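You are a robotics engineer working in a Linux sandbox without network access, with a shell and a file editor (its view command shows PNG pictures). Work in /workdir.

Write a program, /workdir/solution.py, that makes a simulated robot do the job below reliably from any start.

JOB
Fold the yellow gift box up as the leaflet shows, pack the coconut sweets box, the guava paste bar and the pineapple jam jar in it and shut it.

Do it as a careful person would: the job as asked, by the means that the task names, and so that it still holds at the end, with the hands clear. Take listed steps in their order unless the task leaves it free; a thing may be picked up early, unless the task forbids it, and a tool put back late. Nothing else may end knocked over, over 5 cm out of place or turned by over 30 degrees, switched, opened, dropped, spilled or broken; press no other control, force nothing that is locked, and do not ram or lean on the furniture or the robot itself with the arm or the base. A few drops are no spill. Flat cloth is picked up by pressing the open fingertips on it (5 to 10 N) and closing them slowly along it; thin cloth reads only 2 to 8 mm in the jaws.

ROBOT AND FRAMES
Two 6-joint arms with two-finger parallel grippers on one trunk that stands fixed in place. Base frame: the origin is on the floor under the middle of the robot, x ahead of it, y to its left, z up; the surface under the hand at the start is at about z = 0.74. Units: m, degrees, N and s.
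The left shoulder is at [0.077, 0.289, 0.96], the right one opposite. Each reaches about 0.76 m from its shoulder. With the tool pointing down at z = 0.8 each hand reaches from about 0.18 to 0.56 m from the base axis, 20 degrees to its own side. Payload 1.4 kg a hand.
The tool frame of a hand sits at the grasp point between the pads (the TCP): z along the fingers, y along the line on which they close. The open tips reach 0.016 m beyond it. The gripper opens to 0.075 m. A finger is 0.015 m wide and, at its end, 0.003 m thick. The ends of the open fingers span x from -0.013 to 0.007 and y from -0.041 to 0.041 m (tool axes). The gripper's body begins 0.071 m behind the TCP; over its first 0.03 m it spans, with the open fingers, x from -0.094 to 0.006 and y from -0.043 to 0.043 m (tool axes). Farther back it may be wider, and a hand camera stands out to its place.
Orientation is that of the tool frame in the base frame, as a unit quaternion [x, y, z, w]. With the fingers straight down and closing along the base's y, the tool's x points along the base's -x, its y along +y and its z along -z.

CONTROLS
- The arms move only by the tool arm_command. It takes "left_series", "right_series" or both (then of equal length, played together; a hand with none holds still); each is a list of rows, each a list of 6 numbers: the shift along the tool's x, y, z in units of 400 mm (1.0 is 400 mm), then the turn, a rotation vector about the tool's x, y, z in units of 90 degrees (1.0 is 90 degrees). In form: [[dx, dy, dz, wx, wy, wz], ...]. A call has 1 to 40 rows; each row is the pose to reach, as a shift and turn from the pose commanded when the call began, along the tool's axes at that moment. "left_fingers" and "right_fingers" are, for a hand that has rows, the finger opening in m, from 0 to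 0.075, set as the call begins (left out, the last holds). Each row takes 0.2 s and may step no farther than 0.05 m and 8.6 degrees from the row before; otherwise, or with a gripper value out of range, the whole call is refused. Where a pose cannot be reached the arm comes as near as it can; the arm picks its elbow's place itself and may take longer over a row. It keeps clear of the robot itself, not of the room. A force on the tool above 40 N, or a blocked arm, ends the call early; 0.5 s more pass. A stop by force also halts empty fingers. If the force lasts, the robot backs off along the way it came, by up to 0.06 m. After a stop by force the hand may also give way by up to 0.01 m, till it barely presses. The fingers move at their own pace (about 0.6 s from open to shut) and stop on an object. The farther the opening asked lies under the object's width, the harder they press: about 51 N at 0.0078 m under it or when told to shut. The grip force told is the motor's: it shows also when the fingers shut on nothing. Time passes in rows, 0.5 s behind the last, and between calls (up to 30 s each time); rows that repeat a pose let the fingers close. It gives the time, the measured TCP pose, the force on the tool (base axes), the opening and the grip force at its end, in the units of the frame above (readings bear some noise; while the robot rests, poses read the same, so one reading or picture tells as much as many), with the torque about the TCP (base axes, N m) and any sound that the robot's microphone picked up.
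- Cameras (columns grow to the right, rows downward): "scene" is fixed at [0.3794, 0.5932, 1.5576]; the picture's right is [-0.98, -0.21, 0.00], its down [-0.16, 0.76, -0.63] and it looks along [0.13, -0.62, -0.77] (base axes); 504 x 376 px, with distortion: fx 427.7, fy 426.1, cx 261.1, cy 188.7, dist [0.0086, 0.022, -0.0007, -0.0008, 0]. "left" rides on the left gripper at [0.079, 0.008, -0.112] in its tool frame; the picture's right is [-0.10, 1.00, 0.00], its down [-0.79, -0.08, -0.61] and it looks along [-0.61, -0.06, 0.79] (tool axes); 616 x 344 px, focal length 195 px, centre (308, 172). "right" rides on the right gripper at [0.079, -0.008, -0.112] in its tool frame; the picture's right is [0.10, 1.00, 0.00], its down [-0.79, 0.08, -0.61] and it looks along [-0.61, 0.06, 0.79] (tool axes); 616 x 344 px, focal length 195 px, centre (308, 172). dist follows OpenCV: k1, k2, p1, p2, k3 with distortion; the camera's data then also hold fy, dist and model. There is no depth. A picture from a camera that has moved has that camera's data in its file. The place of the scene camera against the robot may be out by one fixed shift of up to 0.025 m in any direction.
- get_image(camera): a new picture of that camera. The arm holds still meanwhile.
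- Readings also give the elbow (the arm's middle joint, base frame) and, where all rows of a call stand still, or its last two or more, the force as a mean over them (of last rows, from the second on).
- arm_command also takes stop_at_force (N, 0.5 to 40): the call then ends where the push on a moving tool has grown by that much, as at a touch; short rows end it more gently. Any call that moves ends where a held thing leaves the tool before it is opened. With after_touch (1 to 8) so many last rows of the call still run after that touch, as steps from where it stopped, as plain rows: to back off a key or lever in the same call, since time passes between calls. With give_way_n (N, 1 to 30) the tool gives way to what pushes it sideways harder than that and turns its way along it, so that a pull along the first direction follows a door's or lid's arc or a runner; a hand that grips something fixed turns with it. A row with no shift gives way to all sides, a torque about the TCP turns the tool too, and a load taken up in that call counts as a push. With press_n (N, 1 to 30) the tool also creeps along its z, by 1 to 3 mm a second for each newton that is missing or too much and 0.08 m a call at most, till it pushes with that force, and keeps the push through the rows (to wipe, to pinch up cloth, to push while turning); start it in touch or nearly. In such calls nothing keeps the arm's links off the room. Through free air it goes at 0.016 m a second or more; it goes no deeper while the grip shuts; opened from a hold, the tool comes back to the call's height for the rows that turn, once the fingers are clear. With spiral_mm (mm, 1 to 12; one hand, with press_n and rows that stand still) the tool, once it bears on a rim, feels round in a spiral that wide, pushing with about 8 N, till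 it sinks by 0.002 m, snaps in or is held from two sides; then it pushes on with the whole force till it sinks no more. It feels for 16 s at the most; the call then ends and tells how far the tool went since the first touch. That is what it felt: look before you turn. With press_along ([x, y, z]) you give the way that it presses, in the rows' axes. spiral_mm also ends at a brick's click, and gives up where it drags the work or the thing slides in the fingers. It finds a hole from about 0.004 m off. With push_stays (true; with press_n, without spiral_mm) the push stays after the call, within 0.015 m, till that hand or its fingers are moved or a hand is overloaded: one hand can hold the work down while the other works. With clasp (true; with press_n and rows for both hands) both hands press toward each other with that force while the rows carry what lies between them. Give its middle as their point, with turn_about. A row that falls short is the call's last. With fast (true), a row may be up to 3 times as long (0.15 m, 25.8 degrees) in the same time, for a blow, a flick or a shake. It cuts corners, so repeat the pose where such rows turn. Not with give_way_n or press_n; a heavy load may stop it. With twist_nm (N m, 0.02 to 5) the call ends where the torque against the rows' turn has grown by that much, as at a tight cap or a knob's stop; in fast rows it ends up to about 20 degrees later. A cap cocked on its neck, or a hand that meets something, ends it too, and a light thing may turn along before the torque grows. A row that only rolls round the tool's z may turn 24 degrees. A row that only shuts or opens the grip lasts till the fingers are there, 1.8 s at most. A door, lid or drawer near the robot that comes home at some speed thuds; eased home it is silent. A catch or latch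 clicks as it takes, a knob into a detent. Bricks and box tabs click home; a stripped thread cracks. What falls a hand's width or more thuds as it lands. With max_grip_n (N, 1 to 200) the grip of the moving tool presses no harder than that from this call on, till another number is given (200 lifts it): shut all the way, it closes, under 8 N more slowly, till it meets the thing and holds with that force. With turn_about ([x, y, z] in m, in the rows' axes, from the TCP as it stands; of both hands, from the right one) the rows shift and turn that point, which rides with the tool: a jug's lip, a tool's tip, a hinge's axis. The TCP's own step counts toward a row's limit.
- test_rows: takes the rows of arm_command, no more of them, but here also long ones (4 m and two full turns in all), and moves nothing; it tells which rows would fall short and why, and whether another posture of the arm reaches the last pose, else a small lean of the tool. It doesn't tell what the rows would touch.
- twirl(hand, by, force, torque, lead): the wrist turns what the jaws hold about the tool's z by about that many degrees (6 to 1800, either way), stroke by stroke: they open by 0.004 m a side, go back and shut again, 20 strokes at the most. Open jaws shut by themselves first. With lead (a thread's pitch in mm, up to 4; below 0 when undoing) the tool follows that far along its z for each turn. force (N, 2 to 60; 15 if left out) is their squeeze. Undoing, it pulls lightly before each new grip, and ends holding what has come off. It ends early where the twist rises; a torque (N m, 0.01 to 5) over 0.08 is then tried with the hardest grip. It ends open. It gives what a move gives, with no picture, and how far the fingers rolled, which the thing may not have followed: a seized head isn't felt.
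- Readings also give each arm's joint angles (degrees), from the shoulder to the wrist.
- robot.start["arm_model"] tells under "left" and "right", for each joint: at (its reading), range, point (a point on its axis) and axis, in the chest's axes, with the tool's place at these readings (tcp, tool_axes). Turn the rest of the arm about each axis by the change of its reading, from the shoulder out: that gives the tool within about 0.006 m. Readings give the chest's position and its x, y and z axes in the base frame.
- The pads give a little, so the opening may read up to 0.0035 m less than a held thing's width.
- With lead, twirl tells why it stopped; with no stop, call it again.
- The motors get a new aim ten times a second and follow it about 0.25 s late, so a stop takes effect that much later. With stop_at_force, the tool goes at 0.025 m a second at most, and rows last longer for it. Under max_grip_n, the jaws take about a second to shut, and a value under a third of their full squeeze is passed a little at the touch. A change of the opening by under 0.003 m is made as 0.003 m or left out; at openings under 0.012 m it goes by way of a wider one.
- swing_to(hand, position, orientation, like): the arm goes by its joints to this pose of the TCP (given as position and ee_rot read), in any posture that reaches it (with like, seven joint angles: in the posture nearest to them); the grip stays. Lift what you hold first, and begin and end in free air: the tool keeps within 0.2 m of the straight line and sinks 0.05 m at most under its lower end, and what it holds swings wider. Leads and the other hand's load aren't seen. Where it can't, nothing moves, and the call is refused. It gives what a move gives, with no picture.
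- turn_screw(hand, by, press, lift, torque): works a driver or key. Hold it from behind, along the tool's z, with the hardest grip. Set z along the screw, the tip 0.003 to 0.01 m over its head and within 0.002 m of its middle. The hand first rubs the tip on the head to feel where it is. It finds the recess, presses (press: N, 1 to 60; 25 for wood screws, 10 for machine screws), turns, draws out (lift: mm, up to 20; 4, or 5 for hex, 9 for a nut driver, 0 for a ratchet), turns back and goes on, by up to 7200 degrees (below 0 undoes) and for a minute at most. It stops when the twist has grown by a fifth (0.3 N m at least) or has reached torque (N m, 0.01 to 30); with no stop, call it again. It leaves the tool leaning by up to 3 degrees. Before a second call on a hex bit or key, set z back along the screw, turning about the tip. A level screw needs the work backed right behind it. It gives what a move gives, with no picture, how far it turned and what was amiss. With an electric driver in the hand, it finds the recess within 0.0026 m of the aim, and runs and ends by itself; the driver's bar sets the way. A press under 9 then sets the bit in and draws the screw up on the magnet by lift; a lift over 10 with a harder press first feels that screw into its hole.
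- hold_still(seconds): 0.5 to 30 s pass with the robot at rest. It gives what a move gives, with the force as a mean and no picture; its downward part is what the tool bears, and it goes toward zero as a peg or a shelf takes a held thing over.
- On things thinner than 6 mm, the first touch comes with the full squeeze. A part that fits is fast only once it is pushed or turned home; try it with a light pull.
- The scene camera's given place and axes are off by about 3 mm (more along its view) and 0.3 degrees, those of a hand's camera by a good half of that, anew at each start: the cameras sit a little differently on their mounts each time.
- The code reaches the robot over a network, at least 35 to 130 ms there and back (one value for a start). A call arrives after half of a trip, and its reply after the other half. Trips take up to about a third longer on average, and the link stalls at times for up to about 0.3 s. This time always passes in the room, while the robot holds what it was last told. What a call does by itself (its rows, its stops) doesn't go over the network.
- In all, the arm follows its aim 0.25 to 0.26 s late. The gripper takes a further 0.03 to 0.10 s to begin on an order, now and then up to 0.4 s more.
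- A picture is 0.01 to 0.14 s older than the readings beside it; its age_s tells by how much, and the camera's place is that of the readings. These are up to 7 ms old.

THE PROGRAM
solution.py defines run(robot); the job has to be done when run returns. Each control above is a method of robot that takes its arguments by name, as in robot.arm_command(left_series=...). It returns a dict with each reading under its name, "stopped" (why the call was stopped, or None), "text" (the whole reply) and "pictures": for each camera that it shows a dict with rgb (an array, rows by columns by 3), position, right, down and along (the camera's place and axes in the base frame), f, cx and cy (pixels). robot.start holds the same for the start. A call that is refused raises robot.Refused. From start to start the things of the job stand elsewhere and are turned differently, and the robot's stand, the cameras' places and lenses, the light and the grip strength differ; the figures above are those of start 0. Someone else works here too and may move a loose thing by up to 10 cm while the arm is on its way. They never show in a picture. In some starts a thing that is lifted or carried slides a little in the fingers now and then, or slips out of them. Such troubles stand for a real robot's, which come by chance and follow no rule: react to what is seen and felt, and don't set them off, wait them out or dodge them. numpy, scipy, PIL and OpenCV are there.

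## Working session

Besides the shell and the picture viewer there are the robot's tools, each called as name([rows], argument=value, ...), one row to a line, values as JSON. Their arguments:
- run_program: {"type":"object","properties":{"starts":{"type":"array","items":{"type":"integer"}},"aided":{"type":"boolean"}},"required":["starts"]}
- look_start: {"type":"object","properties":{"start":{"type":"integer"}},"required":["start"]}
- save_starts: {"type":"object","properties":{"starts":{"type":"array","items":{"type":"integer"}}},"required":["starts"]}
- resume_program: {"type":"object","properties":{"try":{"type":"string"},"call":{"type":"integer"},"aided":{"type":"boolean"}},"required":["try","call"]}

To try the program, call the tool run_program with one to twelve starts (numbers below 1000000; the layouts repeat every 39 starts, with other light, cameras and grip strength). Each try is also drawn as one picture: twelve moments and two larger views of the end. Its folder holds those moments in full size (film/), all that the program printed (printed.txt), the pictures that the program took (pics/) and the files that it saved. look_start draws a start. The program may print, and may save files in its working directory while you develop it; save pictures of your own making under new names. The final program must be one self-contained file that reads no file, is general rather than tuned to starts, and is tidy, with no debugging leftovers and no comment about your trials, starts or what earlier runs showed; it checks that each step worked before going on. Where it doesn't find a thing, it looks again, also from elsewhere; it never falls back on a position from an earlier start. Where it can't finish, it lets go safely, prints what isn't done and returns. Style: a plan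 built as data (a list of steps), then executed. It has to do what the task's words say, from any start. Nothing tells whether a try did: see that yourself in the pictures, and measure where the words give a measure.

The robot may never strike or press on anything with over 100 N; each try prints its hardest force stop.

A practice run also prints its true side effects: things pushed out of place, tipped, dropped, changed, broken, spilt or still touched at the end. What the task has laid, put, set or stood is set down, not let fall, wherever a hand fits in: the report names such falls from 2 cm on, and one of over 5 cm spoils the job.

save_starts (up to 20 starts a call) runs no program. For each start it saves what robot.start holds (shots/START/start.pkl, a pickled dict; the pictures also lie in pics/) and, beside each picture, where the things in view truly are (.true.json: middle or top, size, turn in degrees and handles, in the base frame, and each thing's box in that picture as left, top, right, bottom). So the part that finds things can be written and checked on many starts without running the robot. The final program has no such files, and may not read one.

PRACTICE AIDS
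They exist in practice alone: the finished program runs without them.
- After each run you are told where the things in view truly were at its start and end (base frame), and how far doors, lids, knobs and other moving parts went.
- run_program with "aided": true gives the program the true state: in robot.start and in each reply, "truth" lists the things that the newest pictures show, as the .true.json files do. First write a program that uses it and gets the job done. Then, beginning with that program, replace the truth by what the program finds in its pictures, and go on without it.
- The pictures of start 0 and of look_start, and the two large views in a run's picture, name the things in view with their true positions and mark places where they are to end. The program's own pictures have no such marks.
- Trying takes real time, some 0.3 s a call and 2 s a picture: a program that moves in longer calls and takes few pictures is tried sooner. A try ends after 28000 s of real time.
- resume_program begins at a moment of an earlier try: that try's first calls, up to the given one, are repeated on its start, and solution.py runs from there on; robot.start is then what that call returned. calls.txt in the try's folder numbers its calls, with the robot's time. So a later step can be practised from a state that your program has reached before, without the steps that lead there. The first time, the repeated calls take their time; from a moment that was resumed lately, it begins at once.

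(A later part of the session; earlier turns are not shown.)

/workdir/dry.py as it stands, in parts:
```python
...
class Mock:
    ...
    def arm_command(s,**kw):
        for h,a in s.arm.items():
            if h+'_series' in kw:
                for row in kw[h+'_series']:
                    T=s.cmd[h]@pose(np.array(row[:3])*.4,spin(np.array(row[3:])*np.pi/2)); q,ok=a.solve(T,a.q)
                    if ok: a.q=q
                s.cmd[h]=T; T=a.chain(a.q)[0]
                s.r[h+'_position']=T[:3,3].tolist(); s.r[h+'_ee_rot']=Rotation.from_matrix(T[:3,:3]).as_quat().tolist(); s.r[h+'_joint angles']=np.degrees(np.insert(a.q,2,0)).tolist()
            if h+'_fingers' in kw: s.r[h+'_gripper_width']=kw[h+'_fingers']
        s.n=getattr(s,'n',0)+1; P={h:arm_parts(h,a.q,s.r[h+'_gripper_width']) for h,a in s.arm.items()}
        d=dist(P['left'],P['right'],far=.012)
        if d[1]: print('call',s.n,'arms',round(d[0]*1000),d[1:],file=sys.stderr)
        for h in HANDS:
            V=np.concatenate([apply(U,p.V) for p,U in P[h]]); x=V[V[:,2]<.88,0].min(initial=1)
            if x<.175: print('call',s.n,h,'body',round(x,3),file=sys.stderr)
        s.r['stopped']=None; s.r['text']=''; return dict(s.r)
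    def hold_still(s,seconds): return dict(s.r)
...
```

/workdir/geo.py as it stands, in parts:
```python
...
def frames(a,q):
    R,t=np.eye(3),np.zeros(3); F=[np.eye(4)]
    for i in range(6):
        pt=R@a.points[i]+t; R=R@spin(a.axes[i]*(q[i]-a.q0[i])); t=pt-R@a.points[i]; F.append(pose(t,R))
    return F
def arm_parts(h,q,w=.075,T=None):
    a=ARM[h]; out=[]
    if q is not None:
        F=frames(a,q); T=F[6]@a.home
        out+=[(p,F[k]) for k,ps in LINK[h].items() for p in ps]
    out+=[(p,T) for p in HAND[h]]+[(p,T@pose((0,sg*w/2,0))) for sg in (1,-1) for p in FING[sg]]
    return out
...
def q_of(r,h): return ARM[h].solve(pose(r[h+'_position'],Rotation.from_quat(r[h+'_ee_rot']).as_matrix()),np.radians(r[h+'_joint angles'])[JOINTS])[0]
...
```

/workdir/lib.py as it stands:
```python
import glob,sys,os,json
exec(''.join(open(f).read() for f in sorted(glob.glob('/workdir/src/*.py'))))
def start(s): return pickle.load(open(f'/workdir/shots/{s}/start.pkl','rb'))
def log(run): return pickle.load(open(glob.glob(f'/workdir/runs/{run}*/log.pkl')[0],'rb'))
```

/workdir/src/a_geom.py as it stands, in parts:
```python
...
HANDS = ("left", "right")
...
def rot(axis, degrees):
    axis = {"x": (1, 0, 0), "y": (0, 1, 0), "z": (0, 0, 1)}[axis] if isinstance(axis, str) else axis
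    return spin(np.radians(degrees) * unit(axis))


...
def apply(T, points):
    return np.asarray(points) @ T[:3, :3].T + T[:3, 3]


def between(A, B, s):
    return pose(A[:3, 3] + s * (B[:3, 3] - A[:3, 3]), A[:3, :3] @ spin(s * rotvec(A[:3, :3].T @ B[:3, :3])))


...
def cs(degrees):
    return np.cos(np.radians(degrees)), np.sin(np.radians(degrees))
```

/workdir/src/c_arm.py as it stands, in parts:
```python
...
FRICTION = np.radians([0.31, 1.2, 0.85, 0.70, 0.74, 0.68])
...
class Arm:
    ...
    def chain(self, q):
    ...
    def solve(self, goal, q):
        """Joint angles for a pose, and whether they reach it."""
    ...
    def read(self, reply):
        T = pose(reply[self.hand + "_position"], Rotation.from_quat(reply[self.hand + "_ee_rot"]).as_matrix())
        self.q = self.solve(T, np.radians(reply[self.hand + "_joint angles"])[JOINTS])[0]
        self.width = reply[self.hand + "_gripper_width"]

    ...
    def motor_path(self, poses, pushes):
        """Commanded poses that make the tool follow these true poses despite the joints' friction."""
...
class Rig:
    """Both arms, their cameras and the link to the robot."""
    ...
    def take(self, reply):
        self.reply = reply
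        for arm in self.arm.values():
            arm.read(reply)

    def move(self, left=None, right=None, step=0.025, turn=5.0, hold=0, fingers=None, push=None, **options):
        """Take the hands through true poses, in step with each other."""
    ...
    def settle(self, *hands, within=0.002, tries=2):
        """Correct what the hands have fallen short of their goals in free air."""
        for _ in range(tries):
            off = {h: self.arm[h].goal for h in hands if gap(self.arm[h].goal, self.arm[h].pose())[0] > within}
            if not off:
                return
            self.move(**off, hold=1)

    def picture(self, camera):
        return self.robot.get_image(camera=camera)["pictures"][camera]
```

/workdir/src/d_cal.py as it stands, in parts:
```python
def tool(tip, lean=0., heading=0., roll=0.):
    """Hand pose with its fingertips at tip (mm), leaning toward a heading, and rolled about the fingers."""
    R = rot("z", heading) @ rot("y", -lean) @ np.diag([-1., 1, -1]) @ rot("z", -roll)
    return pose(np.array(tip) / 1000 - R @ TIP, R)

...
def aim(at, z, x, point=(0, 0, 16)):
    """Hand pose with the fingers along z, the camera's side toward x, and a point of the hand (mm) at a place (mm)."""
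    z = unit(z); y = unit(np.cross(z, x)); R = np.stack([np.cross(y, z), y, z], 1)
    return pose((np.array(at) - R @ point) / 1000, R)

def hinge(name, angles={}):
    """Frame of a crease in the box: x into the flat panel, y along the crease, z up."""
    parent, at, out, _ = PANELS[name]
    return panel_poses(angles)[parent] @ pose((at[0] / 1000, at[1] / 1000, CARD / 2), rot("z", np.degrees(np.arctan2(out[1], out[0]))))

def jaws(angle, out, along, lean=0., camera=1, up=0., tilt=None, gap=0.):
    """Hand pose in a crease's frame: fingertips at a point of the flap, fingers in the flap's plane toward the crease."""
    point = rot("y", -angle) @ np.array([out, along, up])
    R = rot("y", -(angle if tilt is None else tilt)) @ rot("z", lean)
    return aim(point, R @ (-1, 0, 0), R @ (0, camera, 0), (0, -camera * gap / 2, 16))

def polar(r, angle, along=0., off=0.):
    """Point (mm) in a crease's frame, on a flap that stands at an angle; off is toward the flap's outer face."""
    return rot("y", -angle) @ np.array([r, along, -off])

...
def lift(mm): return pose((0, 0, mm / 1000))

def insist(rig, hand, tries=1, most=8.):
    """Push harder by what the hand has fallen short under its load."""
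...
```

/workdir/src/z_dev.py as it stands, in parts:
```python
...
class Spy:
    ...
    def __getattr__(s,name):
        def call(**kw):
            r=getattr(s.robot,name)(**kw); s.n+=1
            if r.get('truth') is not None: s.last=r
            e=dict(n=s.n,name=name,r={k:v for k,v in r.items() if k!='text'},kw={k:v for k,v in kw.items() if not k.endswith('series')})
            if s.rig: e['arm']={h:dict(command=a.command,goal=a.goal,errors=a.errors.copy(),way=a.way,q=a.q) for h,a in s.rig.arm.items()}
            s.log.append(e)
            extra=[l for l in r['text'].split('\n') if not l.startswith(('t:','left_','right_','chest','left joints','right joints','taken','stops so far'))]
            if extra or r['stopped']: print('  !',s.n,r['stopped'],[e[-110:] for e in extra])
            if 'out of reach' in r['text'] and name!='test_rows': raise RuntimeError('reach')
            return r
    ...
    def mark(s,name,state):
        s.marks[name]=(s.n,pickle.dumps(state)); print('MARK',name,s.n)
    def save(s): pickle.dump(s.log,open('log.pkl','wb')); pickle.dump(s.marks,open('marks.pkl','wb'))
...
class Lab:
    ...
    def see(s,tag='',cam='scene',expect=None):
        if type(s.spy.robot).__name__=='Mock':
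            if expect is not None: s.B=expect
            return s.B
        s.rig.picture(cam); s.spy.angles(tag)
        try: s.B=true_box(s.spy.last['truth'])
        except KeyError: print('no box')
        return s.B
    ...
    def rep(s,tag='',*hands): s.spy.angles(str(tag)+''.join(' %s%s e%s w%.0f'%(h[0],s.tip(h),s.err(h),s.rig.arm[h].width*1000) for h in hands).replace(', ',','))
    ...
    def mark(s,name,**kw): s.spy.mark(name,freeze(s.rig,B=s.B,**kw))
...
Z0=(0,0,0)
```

```bash
cd /workdir
cat >> src/d_cal.py <<'E'

def poke(at, lean, heading, camera, point=(0, 0, 16)):
    """Hand pose with the fingertips at a place (mm), leaning toward a heading, the camera's side toward another."""
    return aim(at, rot("z", heading) @ rot("y", -lean) @ (0, 0, -1), rot("z", heading) @ rot("y", -lean) @ rot("z", camera - heading) @ (1, 0, 0), point)
E
cat > e18.py <<'E'
def run(robot):
    X=Lab(robot,'031_start7','turned'); rig=X.rig; L,R=rig.arm['left'],rig.arm['right']
    try:
        B=X.B; a=46
        P=lambda B,a,r=23: B@hinge('front')@jaws(a,r,25,0,1)
        H=B@hinge('back')
        W=lambda p,lean=55: H@poke(p,lean,180,-90)
        rig.move(left=lift(35)@P(B,a-19),right=W((235,0,60)),fingers={'right':0})
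        rig.move(right=[W((230,0,6)),W((188,0,4))]); X.rep('under','right')
        rig.move(left=P(B,a-15),step=.01); rig.move(fingers={'left':.02},hold=2)
        rig.move(left=[P(B,a+10,40),P(B,a+20,80)]); X.see('let go',cam='right')
        D=lambda z: B@poke((10,0,z),35,0,-90)
        rig.move(left=[D(70),D(20)],fingers={'left':0}); rig.settle('left'); rig.move(left=D(3),step=.008); rig.move(left=[D(3)]*2,push={'left':(0,0,-9)})
        X.see('held',cam='right'); X.mark('held')
        E=lambda f: polar(200,f)+(-16,0,-19)
        for p in (E(15),E(30),polar(175,45),polar(165,60),polar(110,75),polar(60,85),polar(42,90,0,4),polar(42,112,0,4)):
            rig.move(right=W(p),step=.015); X.rep('','left','right')
        insist(rig,'right'); X.rep('insist','left','right'); rig.picture('right')
        rig.move(right=[W(polar(42,70,0,4)),W(polar(60,40,0,4))],push={'right':Z0}); X.rep('back','left','right')
        rig.move(left=D(3),push={'left':Z0})
        X.see('done',cam='right'); X.mark('stage1')
    finally: X.spy.save()
E
./mk e18.py && python3 dry.py 031 55 2>&1 | tail -8 | cut -c1-200
```

```text
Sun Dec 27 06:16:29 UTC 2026
dry ok
```

resume_program(try="031_start7", call=55, aided=true)

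```text
start 7: the program ran to its end; ended at 135 s after 25 calls; force stops 2, the hardest at 40 N; side effects: sweets box is still touched; picture: runs/032_start7/film.png
truly, at the start (base frame, m): yellow gift box middle [0.481, 0.098, 0.741], turned -84.0 degrees; coconut sweets box middle [0.59, -0.188, 0.765], turned -86.0 degrees; yellow gift box inside top [0.485, 0.099, 0.743], turned -84.0 degrees; guava paste bar middle [0.505, -0.188, 0.762], turned -86.0 degrees; pineapple jam jar middle [0.423, -0.189, 0.769], turned -89.0 degrees; yellow gift box front wall middle [0.399, 0.09, 0.741], turned to 0.0 degrees (shut 90.0, open 0.0); yellow gift box left front ear middle [0.389, 0.209, 0.741], turned to -0.0 degrees (shut 90.0, open 0.0); yellow gift box right front ear middle [0.412, -0.029, 0.741], turned to -0.0 degrees (shut 90.0, open 0.0); yellow gift box left outer wall middle [0.469, 0.222, 0.741], turned to -0.0 degrees (shut 90.0, open 0.0); yellow gift box left wall top middle [0.466, 0.25, 0.741], turned to 0.0 degrees (shut 90.0, open 0.0); sweets board middle [0.505, -0.188, 0.745], turned -89.0 degrees; yellow gift box left inner wall middle [0.463, 0.278, 0.741], turned to 0.0 degrees (shut 90.0, open 0.0); yellow gift box right inner wall middle [0.498, -0.082, 0.741], turned to 0.0 degrees (shut 90.0, open 0.0); yellow gift box right outer wall middle [0.493, -0.025, 0.741], turned to -0.0 degrees (shut 90.0, open 0.0); yellow gift box right wall top middle [0.496, -0.054, 0.741], turned to 0.0 degrees (shut 90.0, open 0.0); yellow gift box back wall middle [0.563, 0.106, 0.741], turned to -0.0 degrees (shut 90.0, open 0.0)
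truly, at the end (base frame, m): yellow gift box middle [0.417, 0.257, 0.741], turned 179.0 degrees; yellow gift box inside top [0.417, 0.253, 0.743], turned 179.0 degrees; yellow gift box lid middle [0.415, 0.094, 0.742], turned to -0.0 degrees (shut 90.0, open 0.0); yellow gift box back wall middle [0.416, 0.175, 0.742], turned to 0.1 degrees (shut 90.0, open 0.0); yellow gift box front wall middle [0.418, 0.332, 0.758], turned to 40.9 degrees (shut 90.0, open 0.0); yellow gift box tuck flap middle [0.414, 0.018, 0.742], turned to 0.0 degrees (shut 90.0, open 0.0); yellow gift box left lid wing middle [0.521, 0.092, 0.742], turned to 0.5 degrees (shut 90.0, open 0.0); yellow gift box right lid wing middle [0.31, 0.094, 0.742], turned to 1.0 degrees (shut 90.0, open 0.0); yellow gift box right outer wall middle [0.293, 0.258, 0.742], turned to 0.0 degrees (shut 90.0, open 0.0); yellow gift box left outer wall middle [0.541, 0.256, 0.742], turned to 0.1 degrees (shut 90.0, open 0.0); yellow gift box left back ear middle [0.536, 0.175, 0.742], turned to 0.0 degrees (shut 90.0, open 0.0); yellow gift box right back ear middle [0.297, 0.177, 0.742], turned to 1.3 degrees (shut 90.0, open 0.0); yellow gift box right front ear middle [0.298, 0.333, 0.757], turned to -0.0 degrees (shut 90.0, open 0.0); yellow gift box left front ear middle [0.537, 0.33, 0.757], turned to -0.0 degrees (shut 90.0, open 0.0); yellow gift box right wall top middle [0.264, 0.258, 0.742], turned to -0.0 degrees (shut 90.0, open 0.0); yellow gift box right inner wall middle [0.236, 0.259, 0.742], turned to -0.0 degrees (shut 90.0, open 0.0)
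truly, parts that move: yellow gift box front wall turns from 90 (shut) to 0 (open) degrees: 0 at the start, 0 to 94.2 on the way, 40.9 at the end; yellow gift box left front ear turns from 90 (shut) to 0 (open) degrees: -0 at the start, -0 to -0 on the way, -0 at the end; yellow gift box right front ear turns from 90 (shut) to 0 (open) degrees: -0 at the start, -0 to -0 on the way, -0 at the end; yellow gift box left outer wall turns from 90 (shut) to 0 (open) degrees: -0 at the start, -0 to 0.1 on the way, 0.1 at the end; yellow gift box left wall top turns from 90 (shut) to 0 (open) degrees: 0 at the start, 0 to 0 on the way, 0 at the end; yellow gift box left inner wall turns from 90 (shut) to 0 (open) degrees: 0 at the start, 0 to 0 on the way, 0 at the end; yellow gift box right inner wall turns from 90 (shut) to 0 (open) degrees: 0 at the start, 0 to 0 on the way, -0 at the end; yellow gift box right outer wall turns from 90 (shut) to 0 (open) degrees: -0 at the start, -0 to 1.1 on the way, 0 at the end
  ! 57 stopped in row 5 (right hand): the force on the tool passed its limit at 40 N (the readings are from after the stop); the commanded pose is now the measured one ['ol passed its limit at 40 N (the readings are from after the stop); the commanded pose is now the measured one']
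57 under r[271,-8,6] e[0,0,0] w0 [0.415, 0.261, 0.774] -179.0 2 fw=27
61 let go [0.417, 0.257, 0.742] 179.0 0 fw=41
67 held [0.417, 0.257, 0.741] 179.0 0 fw=41
MARK held 67
68  l[5,-4,0] e[-7,-2,-3] w0 r[244,-2,27] e[8,-5,-7] w0 [0.417, 0.257, 0.741] 179.0 0 fw=41
69  l[5,-4,0] e[-7,-2,-3] w0 r[222,2,76] e[6,-1,-6] w0 [0.417, 0.257, 0.741] 179.0 0 fw=41
70  l[5,-4,0] e[-7,-2,-3] w0 r[189,1,117] e[7,-1,-8] w0 [0.417, 0.257, 0.741] 179.0 0 fw=41
71  l[5,-4,0] e[-7,-2,-3] w0 r[146,0,139] e[5,-1,-5] w0 [0.417, 0.257, 0.741] 179.0 0 fw=41
72  l[5,-4,0] e[-7,-2,-3] w0 r[96,-4,99] e[8,-4,-9] w0 [0.417, 0.257, 0.741] 179.0 0 fw=41
73  l[5,-4,0] e[-7,-2,-3] w0 r[72,-4,53] e[9,-3,-8] w0 [0.417, 0.257, 0.741] 179.0 0 fw=41
74  l[5,-4,0] e[-7,-2,-3] w0 r[72,-4,35] e[9,-2,-9] w0 [0.417, 0.257, 0.741] 179.0 0 fw=41
75  l[5,-4,0] e[-7,-2,-3] w0 r[53,-2,38] e[7,0,-4] w0 [0.417, 0.257, 0.741] 179.0 0 fw=41
76 insist l[5,-4,0] e[-7,-2,-3] w0 r[49,-4,39] e[2,-2,-3] w0 [0.417, 0.257, 0.741] 179.0 0 fw=41
78 back l[5,-4,0] e[-7,-2,-3] w0 r[117,-1,23] e[10,-2,-14] w0 [0.417, 0.257, 0.741] 179.0 0 fw=41
80 done [0.417, 0.257, 0.741] 179.0 0 fw=41
MARK stage1 80
```

```bash
cd /workdir && cat > b3.py <<'E'
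from geo import *
def grav(a,q):
    F=frames(a,q); T,pts,ax=a.chain(q)
    M=[(2,(a.points[1]+a.points[2])/2,1.4),(3,(a.points[2]+a.points[3])/2,1.0),(4,a.points[4],.45),(5,a.points[5],.4),(6,apply(a.home,(-.04,0,-.1)),.7)]
    t=np.zeros(6)
    for k,p,m in M:
        P=apply(F[k],p); t[:k]+=np.sum(np.cross(P-pts[:k],(0,0,-9.81*m))*ax[:k],1)
    return t
if __name__=='__main__':
  for run,h,ns in (('032','right',(56,68,69,70,71,72,73,74,75,78)),('032','left',(56,58,60,62,63)),('031','left',(49,50,57)),('031','right',(44,56))):
    for e in log(run):
        if e['n'] in ns and 'left_position' in e['r']:
            a=ARM[h]; q=q_of(e['r'],h); qc=a.solve(e['arm'][h]['command'],q)[0]
            print(run,h[0],e['n'],np.degrees(q).round(),np.degrees(q-qc).round(2),e['arm'][h]['way'].astype(int),grav(a,q).round(1)[1:5])
E
python3 b3.py
```

```text
032 r 56 [16. 47. 99. 17. 38. 22.] [ 0.61 -0.27  0.5   3.63  1.99 -2.96] [-1  1 -1 -1 -1  1] [10.4  4.3  0.6  0.5]
032 r 68 [22. 52. 98.  4. 40. 33.] [-0.95  1.41  1.75  1.77 -0.81 -2.12] [ 1 -1 -1 -1  1  1] [11.   4.3  0.8  0.4]
032 r 69 [25. 46. 96.  8. 41. 37.] [-0.81  1.43  1.58 -0.67 -0.54 -1.59] [ 1 -1 -1  1  1  1] [11.   4.9  0.9  0.4]
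032 r 70 [29. 43. 90. 13. 43. 42.] [-0.86  1.4   1.92 -0.6  -0.66 -1.59] [ 1 -1 -1  1  1  1] [11.1  5.4  1.   0.4]
032 r 71 [33. 45. 83. 15. 45. 47.] [-0.7  -1.36  1.97 -0.83 -0.76 -1.48] [ 1  1 -1  1  1  1] [11.6  5.7  1.   0.3]
032 r 72 [38. 55. 75. 11. 49. 52.] [-0.71 -1.52  2.73  1.02 -0.7  -1.26] [ 1  1 -1 -1  1  1] [12.6  5.7  1.1  0.3]
032 r 73 [40. 63. 69.  7. 50. 54.] [-0.71 -1.47  2.36  1.52 -0.54 -1.23] [ 1  1 -1 -1  1  1] [13.1  5.6  1.1  0.3]
032 r 74 [40. 66. 69.  5. 50. 54.] [-0.7  -1.34  2.23  1.6   0.85 -0.96] [ 1  1 -1 -1 -1  1] [13.2  5.5  1.1  0.3]
032 r 75 [41. 68. 64.  5. 51. 56.] [-0.78 -1.77  2.84 -1.62 -0.91 -1.16] [ 1  1 -1  1  1  1] [13.5  5.6  1.2  0.3]
032 r 78 [36. 62. 79.  1. 48. 51.] [-0.28  1.99  0.07  1.29  1.26  0.65] [-1 -1  1 -1 -1 -1] [12.5  5.1  1.1  0.3]
032 l 56 [-28.  64.  75.  79.  39. -50.] [-0.01 -1.99  1.78 -3.26  2.34  1.44] [-1  1 -1  1 -1 -1] [10.9  3.3 -0.8  0.4]
032 l 58 [-27.  64.  79.  71.  42. -46.] [-0.52 -2.68  0.83 -0.34  0.89 -0.77] [ 1  1  1 -1  1  1] [10.8  3.2 -0.7  0.4]
032 l 60 [-17.  34.  99.  52.  68. -21.] [ 0.   -0.52  1.41 -2.79 -0.44 -1.46] [ 1 -1  1  1  1  1] [9.2 4.5 0.  0.2]
032 l 62 [ -6.  45.  99.  39.  58. -11.] [-0.03 -1.96  0.92  0.03  3.06 -1.46] [ 1  1  1 -1 -1  1] [9.8 3.9 0.  0.3]
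032 l 63 [ -7.  45.  99.  39.  58. -10.] [ 0.35 -2.    2.38 -1.74  3.12 -1.03] [-1  1 -1  1 -1  1] [9.9 3.9 0.1 0.3]
031 l 49 [ 18.  21. 107.  52.  90.   5.] [ 0.08 -0.65 -0.88 -0.35 -0.72 -1.96] [-1  1  1  1  1  1] [ 7.8  4.8  0.1 -0. ]
031 l 50 [ 11.  11. 119.  49.  91.  87.] [ 0.26  1.36 -1.05  0.93 -0.42 -2.04] [-1 -1  1 -1  1  1] [6.3 4.7 0.2 0. ]
031 r 44 [ 24.   9. 109.  42.  87.  -7.] [ 0.13  1.02 -0.78  1.03 -1.06 -2.05] [-1 -1  1 -1  1  1] [7.  5.6 0.7 0. ]
031 r 56 [ 17.  45. 103.  12.  39.  26.] [ 0.6  -0.29  0.42  4.11  2.   -3.12] [-1  1 -1 -1 -1  1] [10.2  4.2  0.6  0.4]
```

```bash
cd /workdir && cat > e19.py <<'E'
def run(robot):
    spy=Spy(robot); rig=Rig(spy); spy.rig=rig; rng=np.random.default_rng(int(robot.start['right_position'][0]*1e4))
    try:
        n=0
        while n<26:
            P={}
            for h,s in zip(HANDS,(1,-1)):
                az=rng.uniform(-15,25)*s; r=rng.uniform(290,590); lean=rng.uniform(0,55)
                P[h]=tool((60+r*cs(az)[0],s*290+r*cs(az)[1],rng.uniform(860,900)),lean,az-s*rng.uniform(-10,60),rng.uniform(-80,80))
            try:
                for h in HANDS: rig.arm[h].motor_path([between(rig.arm[h].goal,P[h],s) for s in np.linspace(.1,1,10)],np.zeros((10,3)))
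            except Trouble: continue
            if min(P[h][1,3]*s for h,s in zip(HANDS,(1,-1)))<.13: continue
            rig.move(**P); rig.take(spy.hold_still(seconds=.5)); rig.take(spy.hold_still(seconds=1.5)); n+=1
    finally: spy.save()
E
./mk e19.py
```

```text
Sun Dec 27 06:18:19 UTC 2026
```

run_program(starts=[7,3])

```text
start 7: the program ran to its end; ended at 210 s after 80 calls; force stops 0; side effects: none; picture: runs/033_start7/film.png
truly, at the start (base frame, m): yellow gift box middle [0.481, 0.098, 0.741], turned -84.0 degrees; coconut sweets box middle [0.59, -0.188, 0.765], turned -86.0 degrees; yellow gift box inside top [0.485, 0.099, 0.743], turned -84.0 degrees; guava paste bar middle [0.505, -0.188, 0.762], turned -86.0 degrees; pineapple jam jar middle [0.423, -0.189, 0.769], turned -89.0 degrees; yellow gift box front wall middle [0.399, 0.09, 0.741], turned to 0.0 degrees (shut 90.0, open 0.0); yellow gift box left front ear middle [0.389, 0.209, 0.741], turned to -0.0 degrees (shut 90.0, open 0.0); yellow gift box right front ear middle [0.412, -0.029, 0.741], turned to -0.0 degrees (shut 90.0, open 0.0); yellow gift box left outer wall middle [0.469, 0.222, 0.741], turned to -0.0 degrees (shut 90.0, open 0.0); yellow gift box left wall top middle [0.466, 0.25, 0.741], turned to 0.0 degrees (shut 90.0, open 0.0); sweets board middle [0.505, -0.188, 0.745], turned -89.0 degrees; yellow gift box left inner wall middle [0.463, 0.278, 0.741], turned to 0.0 degrees (shut 90.0, open 0.0); yellow gift box right inner wall middle [0.498, -0.082, 0.741], turned to 0.0 degrees (shut 90.0, open 0.0); yellow gift box right outer wall middle [0.493, -0.025, 0.741], turned to -0.0 degrees (shut 90.0, open 0.0); yellow gift box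 right wall top middle [0.496, -0.054, 0.741], turned to 0.0 degrees (shut 90.0, open 0.0); yellow gift box back wall middle [0.563, 0.106, 0.741], turned to -0.0 degrees (shut 90.0, open 0.0)
truly, at the end (base frame, m): yellow gift box middle [0.481, 0.098, 0.741], turned -84.0 degrees; coconut sweets box middle [0.59, -0.188, 0.765], turned -86.0 degrees; yellow gift box inside top [0.485, 0.099, 0.743], turned -84.0 degrees; guava paste bar middle [0.505, -0.188, 0.762], turned -86.0 degrees; pineapple jam jar middle [0.423, -0.189, 0.769], turned -89.0 degrees; yellow gift box left outer wall middle [0.469, 0.222, 0.741], turned to -0.0 degrees (shut 90.0, open 0.0); yellow gift box left wall top middle [0.466, 0.25, 0.741], turned to 0.0 degrees (shut 90.0, open 0.0); yellow gift box left back ear middle [0.55, 0.225, 0.741], turned to 0.0 degrees (shut 90.0, open 0.0); yellow gift box left front ear middle [0.389, 0.209, 0.741], turned to -0.0 degrees (shut 90.0, open 0.0); yellow gift box left inner wall middle [0.463, 0.278, 0.741], turned to 0.0 degrees (shut 90.0, open 0.0); yellow gift box back wall middle [0.563, 0.106, 0.741], turned to -0.0 degrees (shut 90.0, open 0.0); yellow gift box front wall middle [0.399, 0.09, 0.741], turned to 0.0 degrees (shut 90.0, open 0.0); yellow gift box left lid wing middle [0.634, 0.219, 0.741], turned to 0.0 degrees (shut 90.0, open 0.0); yellow gift box lid middle [0.643, 0.114, 0.741], turned to -0.0 degrees (shut 90.0, open 0.0); yellow gift box right outer wall middle [0.493, -0.025, 0.741], turned to -0.0 degrees (shut 90.0, open 0.0); sweets board middle [0.505, -0.188, 0.745], turned -89.0 degrees
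truly, parts that move: yellow gift box front wall turns from 90 (shut) to 0 (open) degrees: 0 at the start, 0 to 0 on the way, 0 at the end; yellow gift box left front ear turns from 90 (shut) to 0 (open) degrees: -0 at the start, -0 to -0 on the way, -0 at the end; yellow gift box right front ear turns from 90 (shut) to 0 (open) degrees: -0 at the start, -0 to -0 on the way, -0 at the end; yellow gift box left outer wall turns from 90 (shut) to 0 (open) degrees: -0 at the start, -0 to -0 on the way, -0 at the end; yellow gift box left wall top turns from 90 (shut) to 0 (open) degrees: 0 at the start, 0 to 0 on the way, 0 at the end; yellow gift box left inner wall turns from 90 (shut) to 0 (open) degrees: 0 at the start, 0 to 0 on the way, 0 at the end; yellow gift box right inner wall turns from 90 (shut) to 0 (open) degrees: 0 at the start, 0 to 0 on the way, 0 at the end; yellow gift box right outer wall turns from 90 (shut) to 0 (open) degrees: -0 at the start, -0 to -0 on the way, -0 at the end
  ! 13 stopped in row 12 (right hand): the arm was blocked (hand on something outside); the commanded pose is now the measured one ['w 12 (right hand): the arm was blocked (hand on something outside); the commanded pose is now the measured one']

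start 3: the program ran to its end; ended at 191 s after 78 calls; force stops 0; side effects: none; picture: runs/033_start3/film.png
truly, at the start (base frame, m): yellow gift box middle [0.44, 0.102, 0.741], turned -97.0 degrees; coconut sweets box middle [0.6, -0.194, 0.765], turned -86.0 degrees; yellow gift box inside top [0.444, 0.101, 0.743], turned -97.0 degrees; guava paste bar middle [0.515, -0.196, 0.762], turned -86.0 degrees; pineapple jam jar middle [0.433, -0.198, 0.769], turned -89.0 degrees; yellow gift box front wall middle [0.359, 0.112, 0.741], turned to 0.0 degrees (shut 90.0, open 0.0); yellow gift box left front ear middle [0.374, 0.23, 0.741], turned to -0.0 degrees (shut 90.0, open 0.0); yellow gift box right front ear middle [0.346, -0.007, 0.741], turned to -0.0 degrees (shut 90.0, open 0.0); yellow gift box left outer wall middle [0.455, 0.225, 0.741], turned to -0.0 degrees (shut 90.0, open 0.0); yellow gift box left wall top middle [0.459, 0.254, 0.741], turned to 0.0 degrees (shut 90.0, open 0.0); yellow gift box right inner wall middle [0.419, -0.078, 0.741], turned to 0.0 degrees (shut 90.0, open 0.0); yellow gift box right outer wall middle [0.426, -0.021, 0.741], turned to -0.0 degrees (shut 90.0, open 0.0); sweets board middle [0.515, -0.196, 0.745], turned -89.0 degrees; yellow gift box left inner wall middle [0.462, 0.282, 0.741], turned to 0.0 degrees (shut 90.0, open 0.0); yellow gift box right wall top middle [0.422, -0.05, 0.741], turned to 0.0 degrees (shut 90.0, open 0.0); yellow gift box back wall middle [0.522, 0.092, 0.741], turned to -0.0 degrees (shut 90.0, open 0.0)
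truly, at the end (base frame, m): yellow gift box middle [0.44, 0.102, 0.741], turned -97.0 degrees; coconut sweets box middle [0.6, -0.194, 0.765], turned -86.0 degrees; yellow gift box inside top [0.444, 0.101, 0.743], turned -97.0 degrees; guava paste bar middle [0.515, -0.196, 0.762], turned -86.0 degrees; pineapple jam jar middle [0.433, -0.198, 0.769], turned -89.0 degrees; yellow gift box left inner wall middle [0.462, 0.282, 0.741], turned to 0.0 degrees (shut 90.0, open 0.0); yellow gift box left front ear middle [0.374, 0.23, 0.741], turned to -0.0 degrees (shut 90.0, open 0.0); yellow gift box left wall top middle [0.459, 0.254, 0.741], turned to 0.0 degrees (shut 90.0, open 0.0); yellow gift box left outer wall middle [0.455, 0.225, 0.741], turned to -0.0 degrees (shut 90.0, open 0.0); sweets board middle [0.515, -0.196, 0.745], turned -89.0 degrees; yellow gift box left back ear middle [0.535, 0.211, 0.741], turned to 0.0 degrees (shut 90.0, open 0.0); yellow gift box front wall middle [0.359, 0.112, 0.741], turned to 0.0 degrees (shut 90.0, open 0.0); yellow gift box left lid wing middle [0.616, 0.187, 0.741], turned to 0.0 degrees (shut 90.0, open 0.0); yellow gift box right inner wall middle [0.419, -0.078, 0.741], turned to 0.0 degrees (shut 90.0, open 0.0); yellow gift box back wall middle [0.522, 0.092, 0.741], turned to -0.0 degrees (shut 90.0, open 0.0); yellow gift box right wall top middle [0.422, -0.05, 0.741], turned to 0.0 degrees (shut 90.0, open 0.0)
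truly, parts that move: yellow gift box front wall turns from 90 (shut) to 0 (open) degrees: 0 at the start, 0 to 0 on the way, 0 at the end; yellow gift box left front ear turns from 90 (shut) to 0 (open) degrees: -0 at the start, -0 to -0 on the way, -0 at the end; yellow gift box right front ear turns from 90 (shut) to 0 (open) degrees: -0 at the start, -0 to -0 on the way, -0 at the end; yellow gift box left outer wall turns from 90 (shut) to 0 (open) degrees: -0 at the start, -0 to -0 on the way, -0 at the end; yellow gift box left wall top turns from 90 (shut) to 0 (open) degrees: 0 at the start, 0 to 0 on the way, 0 at the end; yellow gift box right inner wall turns from 90 (shut) to 0 (open) degrees: 0 at the start, 0 to 0 on the way, 0 at the end; yellow gift box right outer wall turns from 90 (shut) to 0 (open) degrees: -0 at the start, -0 to -0 on the way, -0 at the end; yellow gift box left inner wall turns from 90 (shut) to 0 (open) degrees: 0 at the start, 0 to 0 on the way, 0 at the end
 to 5 N']
  ! 34 stopped in row 4 (right hand): the arm was blocked; the commanded pose is now the measured one ['the right forearm leant on something, up to 18 N', 'stopped in row 4 (right hand): the arm was blocked; the commanded pose is now the measured one']
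  ! 49 None ['the right forearm leant on something, up to 25 N']
  ! 50 None ['the right forearm leant on something, up to 26 N']
  ! 51 None ['the right forearm leant on something, up to 26 N']
  ! 52 stopped in row 4 (right hand): the arm was blocked (forearm on something outside); the commanded pose is now the measured one ['the right forearm leant on something, up to 45 N', 'hardest press of base, trunk or arm so far: 42 N', '4 (right hand): the arm was blocked (forearm on something outside); the commanded pose is now the measured one']
  ! 53 None ['hardest press of base, trunk or arm so far: 42 N']
  ! 54 None ['hardest press of base, trunk or arm so far: 42 N']
  ! 55 None ['hardest press of base, trunk or arm so far: 42 N']
  ! 56 None ['hardest press of base, trunk or arm so far: 42 N']
  ! 57 None ['hardest press of base, trunk or arm so far: 42 N']
  ! 58 None ['hardest press of base, trunk or arm so far: 42 N']
  ! 59 None ['hardest press of base, trunk or arm so far: 42 N']
  ! 60 None ['hardest press of base, trunk or arm so far: 42 N']
  ! 61 None ['hardest press of base, trunk or arm so far: 42 N']
  ! 62 None ['hardest press of base, trunk or arm so far: 42 N']
  ! 63 None ['hardest press of base, trunk or arm so far: 42 N']
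  ! 64 None ['hardest press of base, trunk or arm so far: 42 N']
  ! 65 None ['hardest press of base, trunk or arm so far: 42 N']
  ! 66 None ['hardest press of base, trunk or arm so far: 42 N']
  ! 67 None ['hardest press of base, trunk or arm so far: 42 N']
  ! 68 None ['hardest press of base, trunk or arm so far: 42 N']
  ! 69 None ['hardest press of base, trunk or arm so far: 42 N']
  ! 70 None ['hardest press of base, trunk or arm so far: 42 N']
  ! 71 None ['hardest press of base, trunk or arm so far: 42 N']
  ! 72 None ['hardest press of base, trunk or arm so far: 42 N']
  ! 73 None ['hardest press of base, trunk or arm so far: 42 N']
  ! 74 None ['hardest press of base, trunk or arm so far: 42 N']
  ! 75 None ['hardest press of base, trunk or arm so far: 42 N']
  ! 76 None ['hardest press of base, trunk or arm so far: 42 N']
  ! 77 None ['hardest press of base, trunk or arm so far: 42 N']
  ! 78 None ['hardest press of base, trunk or arm so far: 42 N']
```

```bash
cd /workdir && cat > b4.py <<'E'
from chk import *
for run,ns in (('033_start7',(13,)),('033_start3',(34,49,52))):
  for e in log(run):
    if e['n'] in ns:
        r=e['r']; q=q_of(r,'right'); P=arm_parts('right',q)
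        print(run,e['n'],r['t'],r['right_joint angles'],r['right_position'],r['right_elbow'],r['right_wrist_force'])
        for p,U in P[:8]: V=apply(U,p.V)*1000; print('   ',p.name,V.min(0).round(),V.max(0).round())
E
python3 b4.py | cut -c1-200; grep -v "hardest press" runs/033_start3/printed.txt | head -5 | cut -c1-250; ls runs/033_start3/film
```

```text
033_start7 13 34.5 [-15.4, 44.1, 0.0, 60.7, 65.3, 44.1, -92.8] [0.562, -0.346, 0.9272] [0.2559, -0.354, 1.1501] [1.9, 0.4, 1.2]
    j6 [ 492. -427. 1028.] [ 551. -381. 1073.]
    j5 [ 533. -479. 1047.] [ 613. -403. 1119.]
    j45 [ 461. -470. 1049.] [ 578. -380. 1175.]
    fore [ 247. -449. 1116.] [ 510. -326. 1234.]
    upper [  56. -385.  938.] [ 279. -274. 1172.]
    body [ 495. -416.  952.] [ 588. -302. 1063.]
    motor [ 493. -426.  995.] [ 565. -349. 1072.]
    stick [ 520. -493.  949.] [ 536. -407. 1028.]
033_start3 34 85.9 [-27.4, 3.5, 0.0, 121.8, 35.3, 70.2, -40.3] [0.3568, -0.4208, 0.8931] [0.0921, -0.3172, 1.2241] [1.6, -0.5, -0.5]
    j6 [ 308. -462. 1019.] [ 363. -401. 1047.]
    j5 [ 333. -506. 1043.] [ 420. -423. 1122.]
    j45 [ 258. -490. 1045.] [ 389. -381. 1161.]
    fore [  90. -452. 1106.] [ 321. -298. 1299.]
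    upper [  47. -348.  958.] [ 124. -278. 1225.]
    body [ 303. -477.  938.] [ 429. -365. 1015.]
    motor [ 309. -460.  975.] [ 384. -395. 1047.]
    stick [ 230. -473.  957.] [ 325. -429. 1014.]
033_start3 49 125.5 [-24.7, 15.3, 0.0, 110.8, 36.7, 52.8, -35.7] [0.4153, -0.3751, 0.8963] [0.141, -0.3371, 1.2149] [-1.8, 6.9, 0.5]
    j6 [ 360. -457. 1004.] [ 415. -402. 1045.]
    j5 [ 387. -511. 1029.] [ 472. -428. 1106.]
    j45 [ 312. -496. 1031.] [ 440. -391. 1149.]
    fore [ 141. -463. 1095.] [ 373. -318. 1290.]
    upper [  48. -368.  952.] [ 171. -278. 1223.]
    body [ 355. -452.  922.] [ 484. -348. 1030.]
    motor [ 361. -456.  967.] [ 437. -381. 1044.]
    stick [ 289. -455.  933.] [ 379. -420. 1004.]
033_start3 52 129.9 [-24.0, 15.5, 0.0, 110.5, 36.6, 54.0, -28.6] [0.4156, -0.3699, 0.8964] [0.1431, -0.3372, 1.2138] [0.1, 0.1, -0.8]
    j6 [ 363. -455. 1004.] [ 418. -399. 1044.]
    j5 [ 390. -507. 1029.] [ 476. -425. 1106.]
    j45 [ 315. -492. 1031.] [ 444. -388. 1149.]
    fore [ 143. -460. 1094.] [ 376. -317. 1290.]
    upper [  48. -368.  952.] [ 173. -277. 1223.]
    body [ 360. -446.  921.] [ 485. -351. 1029.]
    motor [ 365. -454.  966.] [ 440. -378. 1043.]
    stick [ 287. -440.  938.] [ 380. -416. 1004.]
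  ! 7 None ['the right forearm leant on something, up to 5 N']
  ! 34 stopped in row 4 (right hand): the arm was blocked; the commanded pose is now the measured one ['the right forearm leant on something, up to 18 N', 'stopped in row 4 (right hand): the arm was blocked; the commanded pose is now the measured one
  ! 49 None ['the right forearm leant on something, up to 25 N']
  ! 50 None ['the right forearm leant on something, up to 26 N']
  ! 51 None ['the right forearm leant on something, up to 26 N']
00_0s.png
01_13s.png
02_33s.png
03_48s.png
04_64s.png
05_81s.png
06_102s.png
07_116s.png
08_133s.png
09_148s.png
10_175s.png
11_191s.png
```

View /workdir/runs/033_start3/film.png

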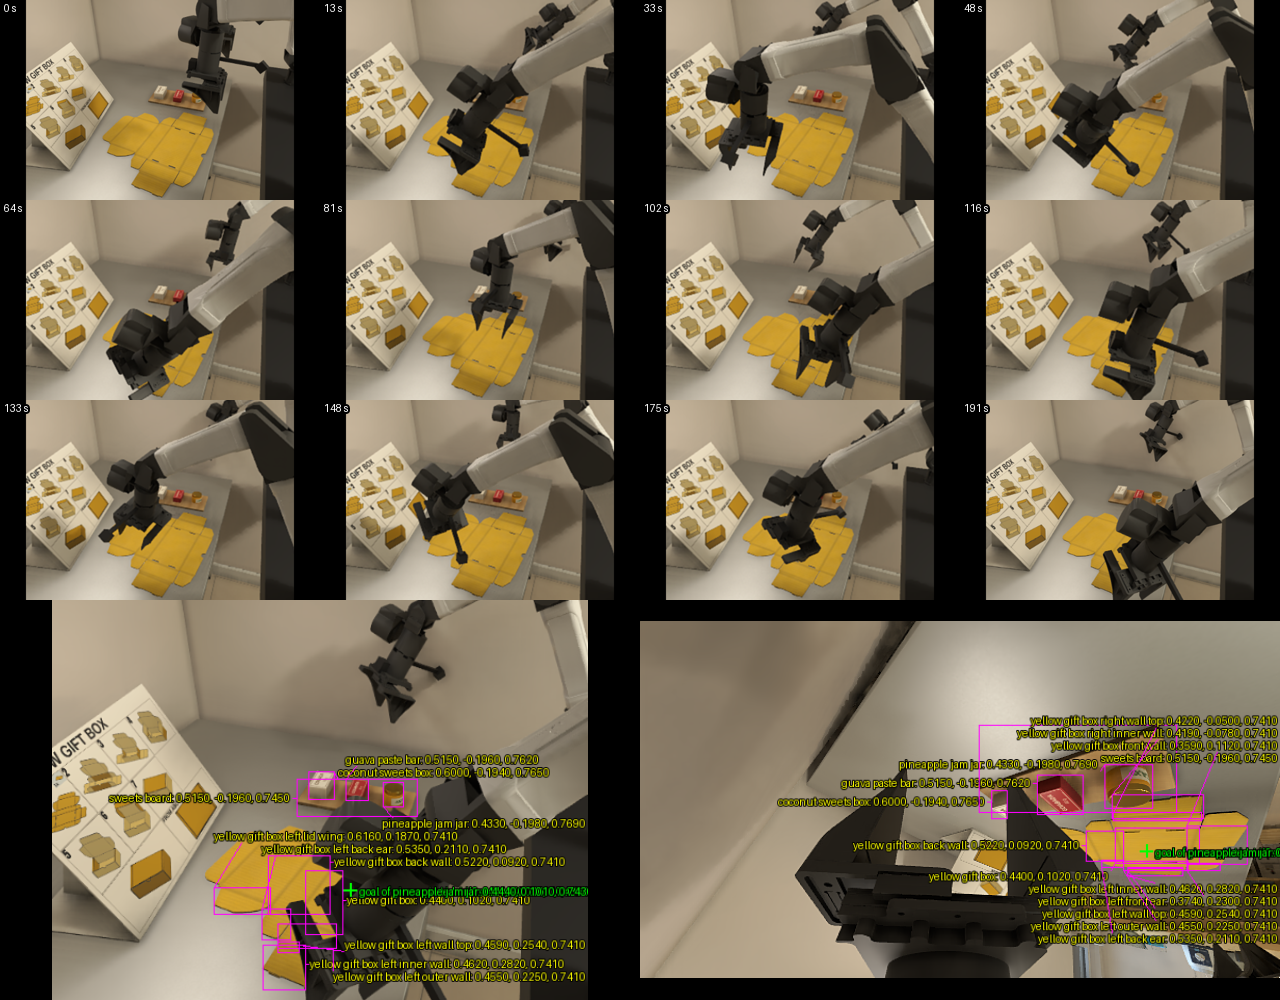

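```bash
cd /workdir && python3 - <<'E'
s=open('dry.py').read()
s=s.replace("            if x<.175:","            if V[:,1].min()<-.47: print('call',s.n,h,'wall',round(V[:,1].min(),3),file=sys.stderr)\n            if x<.175:")
open('dry.py','w').write(s)
s=open('src/z_dev.py').read()
s=s.replace("'taken','stops so far'))]","'taken','stops so far','hardest press','stopped in'))]").replace("print('  !',s.n,r['stopped'],","print('  !',s.n,(r['stopped'] or '')[:90],")
open('src/z_dev.py','w').write(s)
E
cat > b5.py <<'E'
from b3 import *
np.set_printoptions(precision=2)
for run in ('033_start7','033_start3'):
  Lg=log(run)
  for h in HANDS:
    a=ARM[h]; D=[]
    for e,e1,e2 in zip(Lg,Lg[1:],Lg[2:]):
        if e['name']=='arm_command' and e1['name']=='hold_still' and not e['r']['stopped'] and not(h=='right' and e['r']['right_position'][1]<-.33):
            q=[q_of(x['r'],h) for x in (e,e1,e2)]; qc=a.solve(e['arm'][h]['command'],q[0])[0]
            D.append([*np.degrees(np.array(q)-qc),e['arm'][h]['way'],grav(a,q[2]),q[2]])
    D=np.array(D); print(run,h,len(D),'settle0',np.abs(D[:,0]-D[:,2]).mean(0),'settle.5',np.abs(D[:,1]-D[:,2]).mean(0))
    for j in range(6):
        A=np.c_[-D[:,3,j],np.ones(len(D)),D[:,4,j]-D[:,4,j].mean()]; c=least_squares(lambda c:A@c-D[:,2,j],np.zeros(3),loss='soft_l1',f_scale=.2).x; r=A@c-D[:,2,j]
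        print('   J',j+1,'fric,off,grav',c,'g=%.1f+-%.1f'%(D[:,4,j].mean(),D[:,4,j].std()),'res %.2f %.2f'%(np.median(np.abs(r)),r.std()))
E
python3 b5.py
```

```text
033_start7 left 25 settle0 [0.06 0.14 0.24 0.44 0.33 0.91] settle.5 [0.02 0.04 0.09 0.09 0.05 0.04]
   J 1 fric,off,grav [ 0.25 -0.11  0.  ] g=0.0+-0.0 res 0.07 0.14
   J 2 fric,off,grav [ 0.93 -0.06 -0.07] g=8.2+-2.4 res 0.19 0.66
   J 3 fric,off,grav [0.78 0.65 0.01] g=5.5+-0.2 res 0.27 1.17
   J 4 fric,off,grav [ 0.6  -0.85  0.25] g=0.8+-0.3 res 0.31 0.79
   J 5 fric,off,grav [ 0.71 -0.04 -0.29] g=0.1+-0.1 res 0.10 0.17
   J 6 fric,off,grav [ 0.45 -0.51  1.81] g=-0.0+-0.0 res 0.10 0.22
033_start7 right 9 settle0 [0.07 0.12 0.24 0.86 0.22 0.89] settle.5 [0.02 0.05 0.09 0.06 0.03 0.03]
   J 1 fric,off,grav [ 0.49 -0.36  0.  ] g=0.0+-0.0 res 0.20 0.31
   J 2 fric,off,grav [1.23 0.73 0.04] g=9.6+-2.2 res 0.22 0.51
   J 3 fric,off,grav [ 0.54 -0.05  0.82] g=5.5+-0.2 res 0.08 0.10
   J 4 fric,off,grav [ 0.73 -0.39  0.21] g=0.7+-0.4 res 0.17 0.30
   J 5 fric,off,grav [ 0.59  1.04 -6.95] g=0.1+-0.1 res 0.15 0.29
   J 6 fric,off,grav [  0.89   0.17 -27.8 ] g=0.0+-0.0 res 0.10 0.34
033_start3 left 24 settle0 [0.06 0.11 0.22 0.61 0.27 0.68] settle.5 [0.02 0.03 0.06 0.04 0.02 0.02]
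   J 1 fric,off,grav [ 0.28 -0.03  0.  ] g=0.0+-0.0 res 0.12 0.60
   J 2 fric,off,grav [ 1.08  0.99 -0.18] g=8.4+-2.4 res 0.85 1.44
   J 3 fric,off,grav [ 0.97 -0.76 -1.33] g=5.5+-0.2 res 0.94 1.55
   J 4 fric,off,grav [0.68 0.3  0.06] g=0.8+-0.3 res 0.41 0.98
   J 5 fric,off,grav [ 0.99 -0.45 -5.35] g=0.1+-0.1 res 0.49 0.90
   J 6 fric,off,grav [  1.29  -0.99 -94.38] g=-0.0+-0.0 res 0.58 1.02
033_start3 right 15 settle0 [0.07 0.12 0.19 0.59 0.33 0.99] settle.5 [0.02 0.04 0.09 0.08 0.03 0.04]
   J 1 fric,off,grav [ 0.29 -0.06  0.  ] g=0.0+-0.0 res 0.10 0.49
   J 2 fric,off,grav [ 1.19 -0.54  0.12] g=8.2+-3.1 res 0.49 0.68
   J 3 fric,off,grav [1.05 0.9  1.13] g=5.6+-0.3 res 0.38 0.93
   J 4 fric,off,grav [ 1.24 -0.5  -0.01] g=0.9+-0.3 res 0.31 0.57
   J 5 fric,off,grav [ 0.49 -0.1  -0.37] g=0.1+-0.1 res 0.22 0.60
   J 6 fric,off,grav [ 0.53 -0.56 36.29] g=-0.0+-0.0 res 0.49 0.61
```

```bash
cd /workdir && cat > b5.py <<'E'
from b3 import *
np.set_printoptions(precision=2)
Lg=log('033_start3')
for h in HANDS:
    a=ARM[h]
    for e,e1,e2 in zip(Lg[:33],Lg[1:],Lg[2:]):
        if e['name']=='arm_command' and e1['name']=='hold_still':
            q=q_of(e2['r'],h); qc=a.solve(e['arm'][h]['command'],q)[0]
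            print(h[0],e['n'],np.degrees(q-qc+FRICTION*e['arm'][h]['way']).round(1),e['arm'][h]['way'].astype(int),grav(a,q)[1].round())
E
python3 b5.py
```

```text
l 1 [-0.4  0.2 -0.2  0.5 -0.2 -0.1] [-1  1 -1  1 -1 -1] 13.0
l 4 [ 0.1  0.2  0.1  0.1 -0.1  0. ] [ 1 -1  1 -1  1  1] 7.0
l 7 [-0.  -0.1  0.5  0.1 -0.1 -0.3] [-1  1 -1  1 -1 -1] 7.0
l 10 [ 0.1 -0.2  0.4  0.4  0.2  0.2] [ 1  1 -1 -1  1  1] 10.0
l 13 [ 0.  -0.2  0.2  0.4  0.3 -0.3] [ 1  1 -1  1  1 -1] 11.0
l 16 [ 0.   0.2  0.   0.3 -0.1  0. ] [ 1 -1  1 -1 -1  1] 8.0
l 19 [ 0.   0.2 -0.1  0.2 -0.2  0.1] [-1  1  1 -1 -1  1] 9.0
l 22 [-0.1 -0.2  0.1 -0.3  0.2  0.3] [-1  1 -1  1  1  1] 12.0
l 25 [-0.2 -0.1  0.3  0.   0.2 -0.1] [-1 -1  1 -1  1  1] 7.0
l 28 [-0.1 -0.4  0.3 -0.5  0.  -0.2] [ 1 -1  1  1  1 -1] 4.0
l 31 [ 0.1 -0.1  0.5  0.   0.1 -0.2] [ 1  1 -1  1  1 -1] 9.0
r 1 [-0.  -0.4  0.9 -0.5 -0.2 -0. ] [-1  1 -1 -1 -1  1] 9.0
r 4 [ 2.7 -1.   0.4 -0.2 -4.9 -0.8] [-1 -1  1 -1 -1 -1] 6.0
r 7 [0.  0.5 0.3 1.2 0.1 0. ] [ 1  1  1  1  1 -1] 8.0
r 10 [ 0.1  0.1 -0.   0.2 -0.2 -0. ] [ 1  1 -1 -1  1  1] 11.0
r 13 [ 2.  -0.6  0.5  1.  -0.9  0.5] [-1  1 -1 -1  1  1] 11.0
r 16 [-0.1 -0.2  0.   0.4 -0.1 -0.1] [ 1 -1  1 -1 -1  1] 7.0
r 19 [ 0.1 -0.1  0.3  0.3 -0.4  0.1] [-1  1 -1 -1 -1 -1] 11.0
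r 22 [-0.   0.3  0.1  0.3 -0.2  0.1] [-1 -1  1  1 -1  1] 10.0
r 25 [-0.   0.2 -0.1 -0.   0.1  0.1] [ 1 -1  1 -1  1 -1] 6.0
r 28 [0.1 0.  0.2 0.1 0.2 0.1] [ 1  1 -1 -1  1  1] 11.0
r 31 [ 0.3 -0.5 -0.1  0.4  0.4  0.1] [-1 -1  1  1  1 -1] 5.0
```

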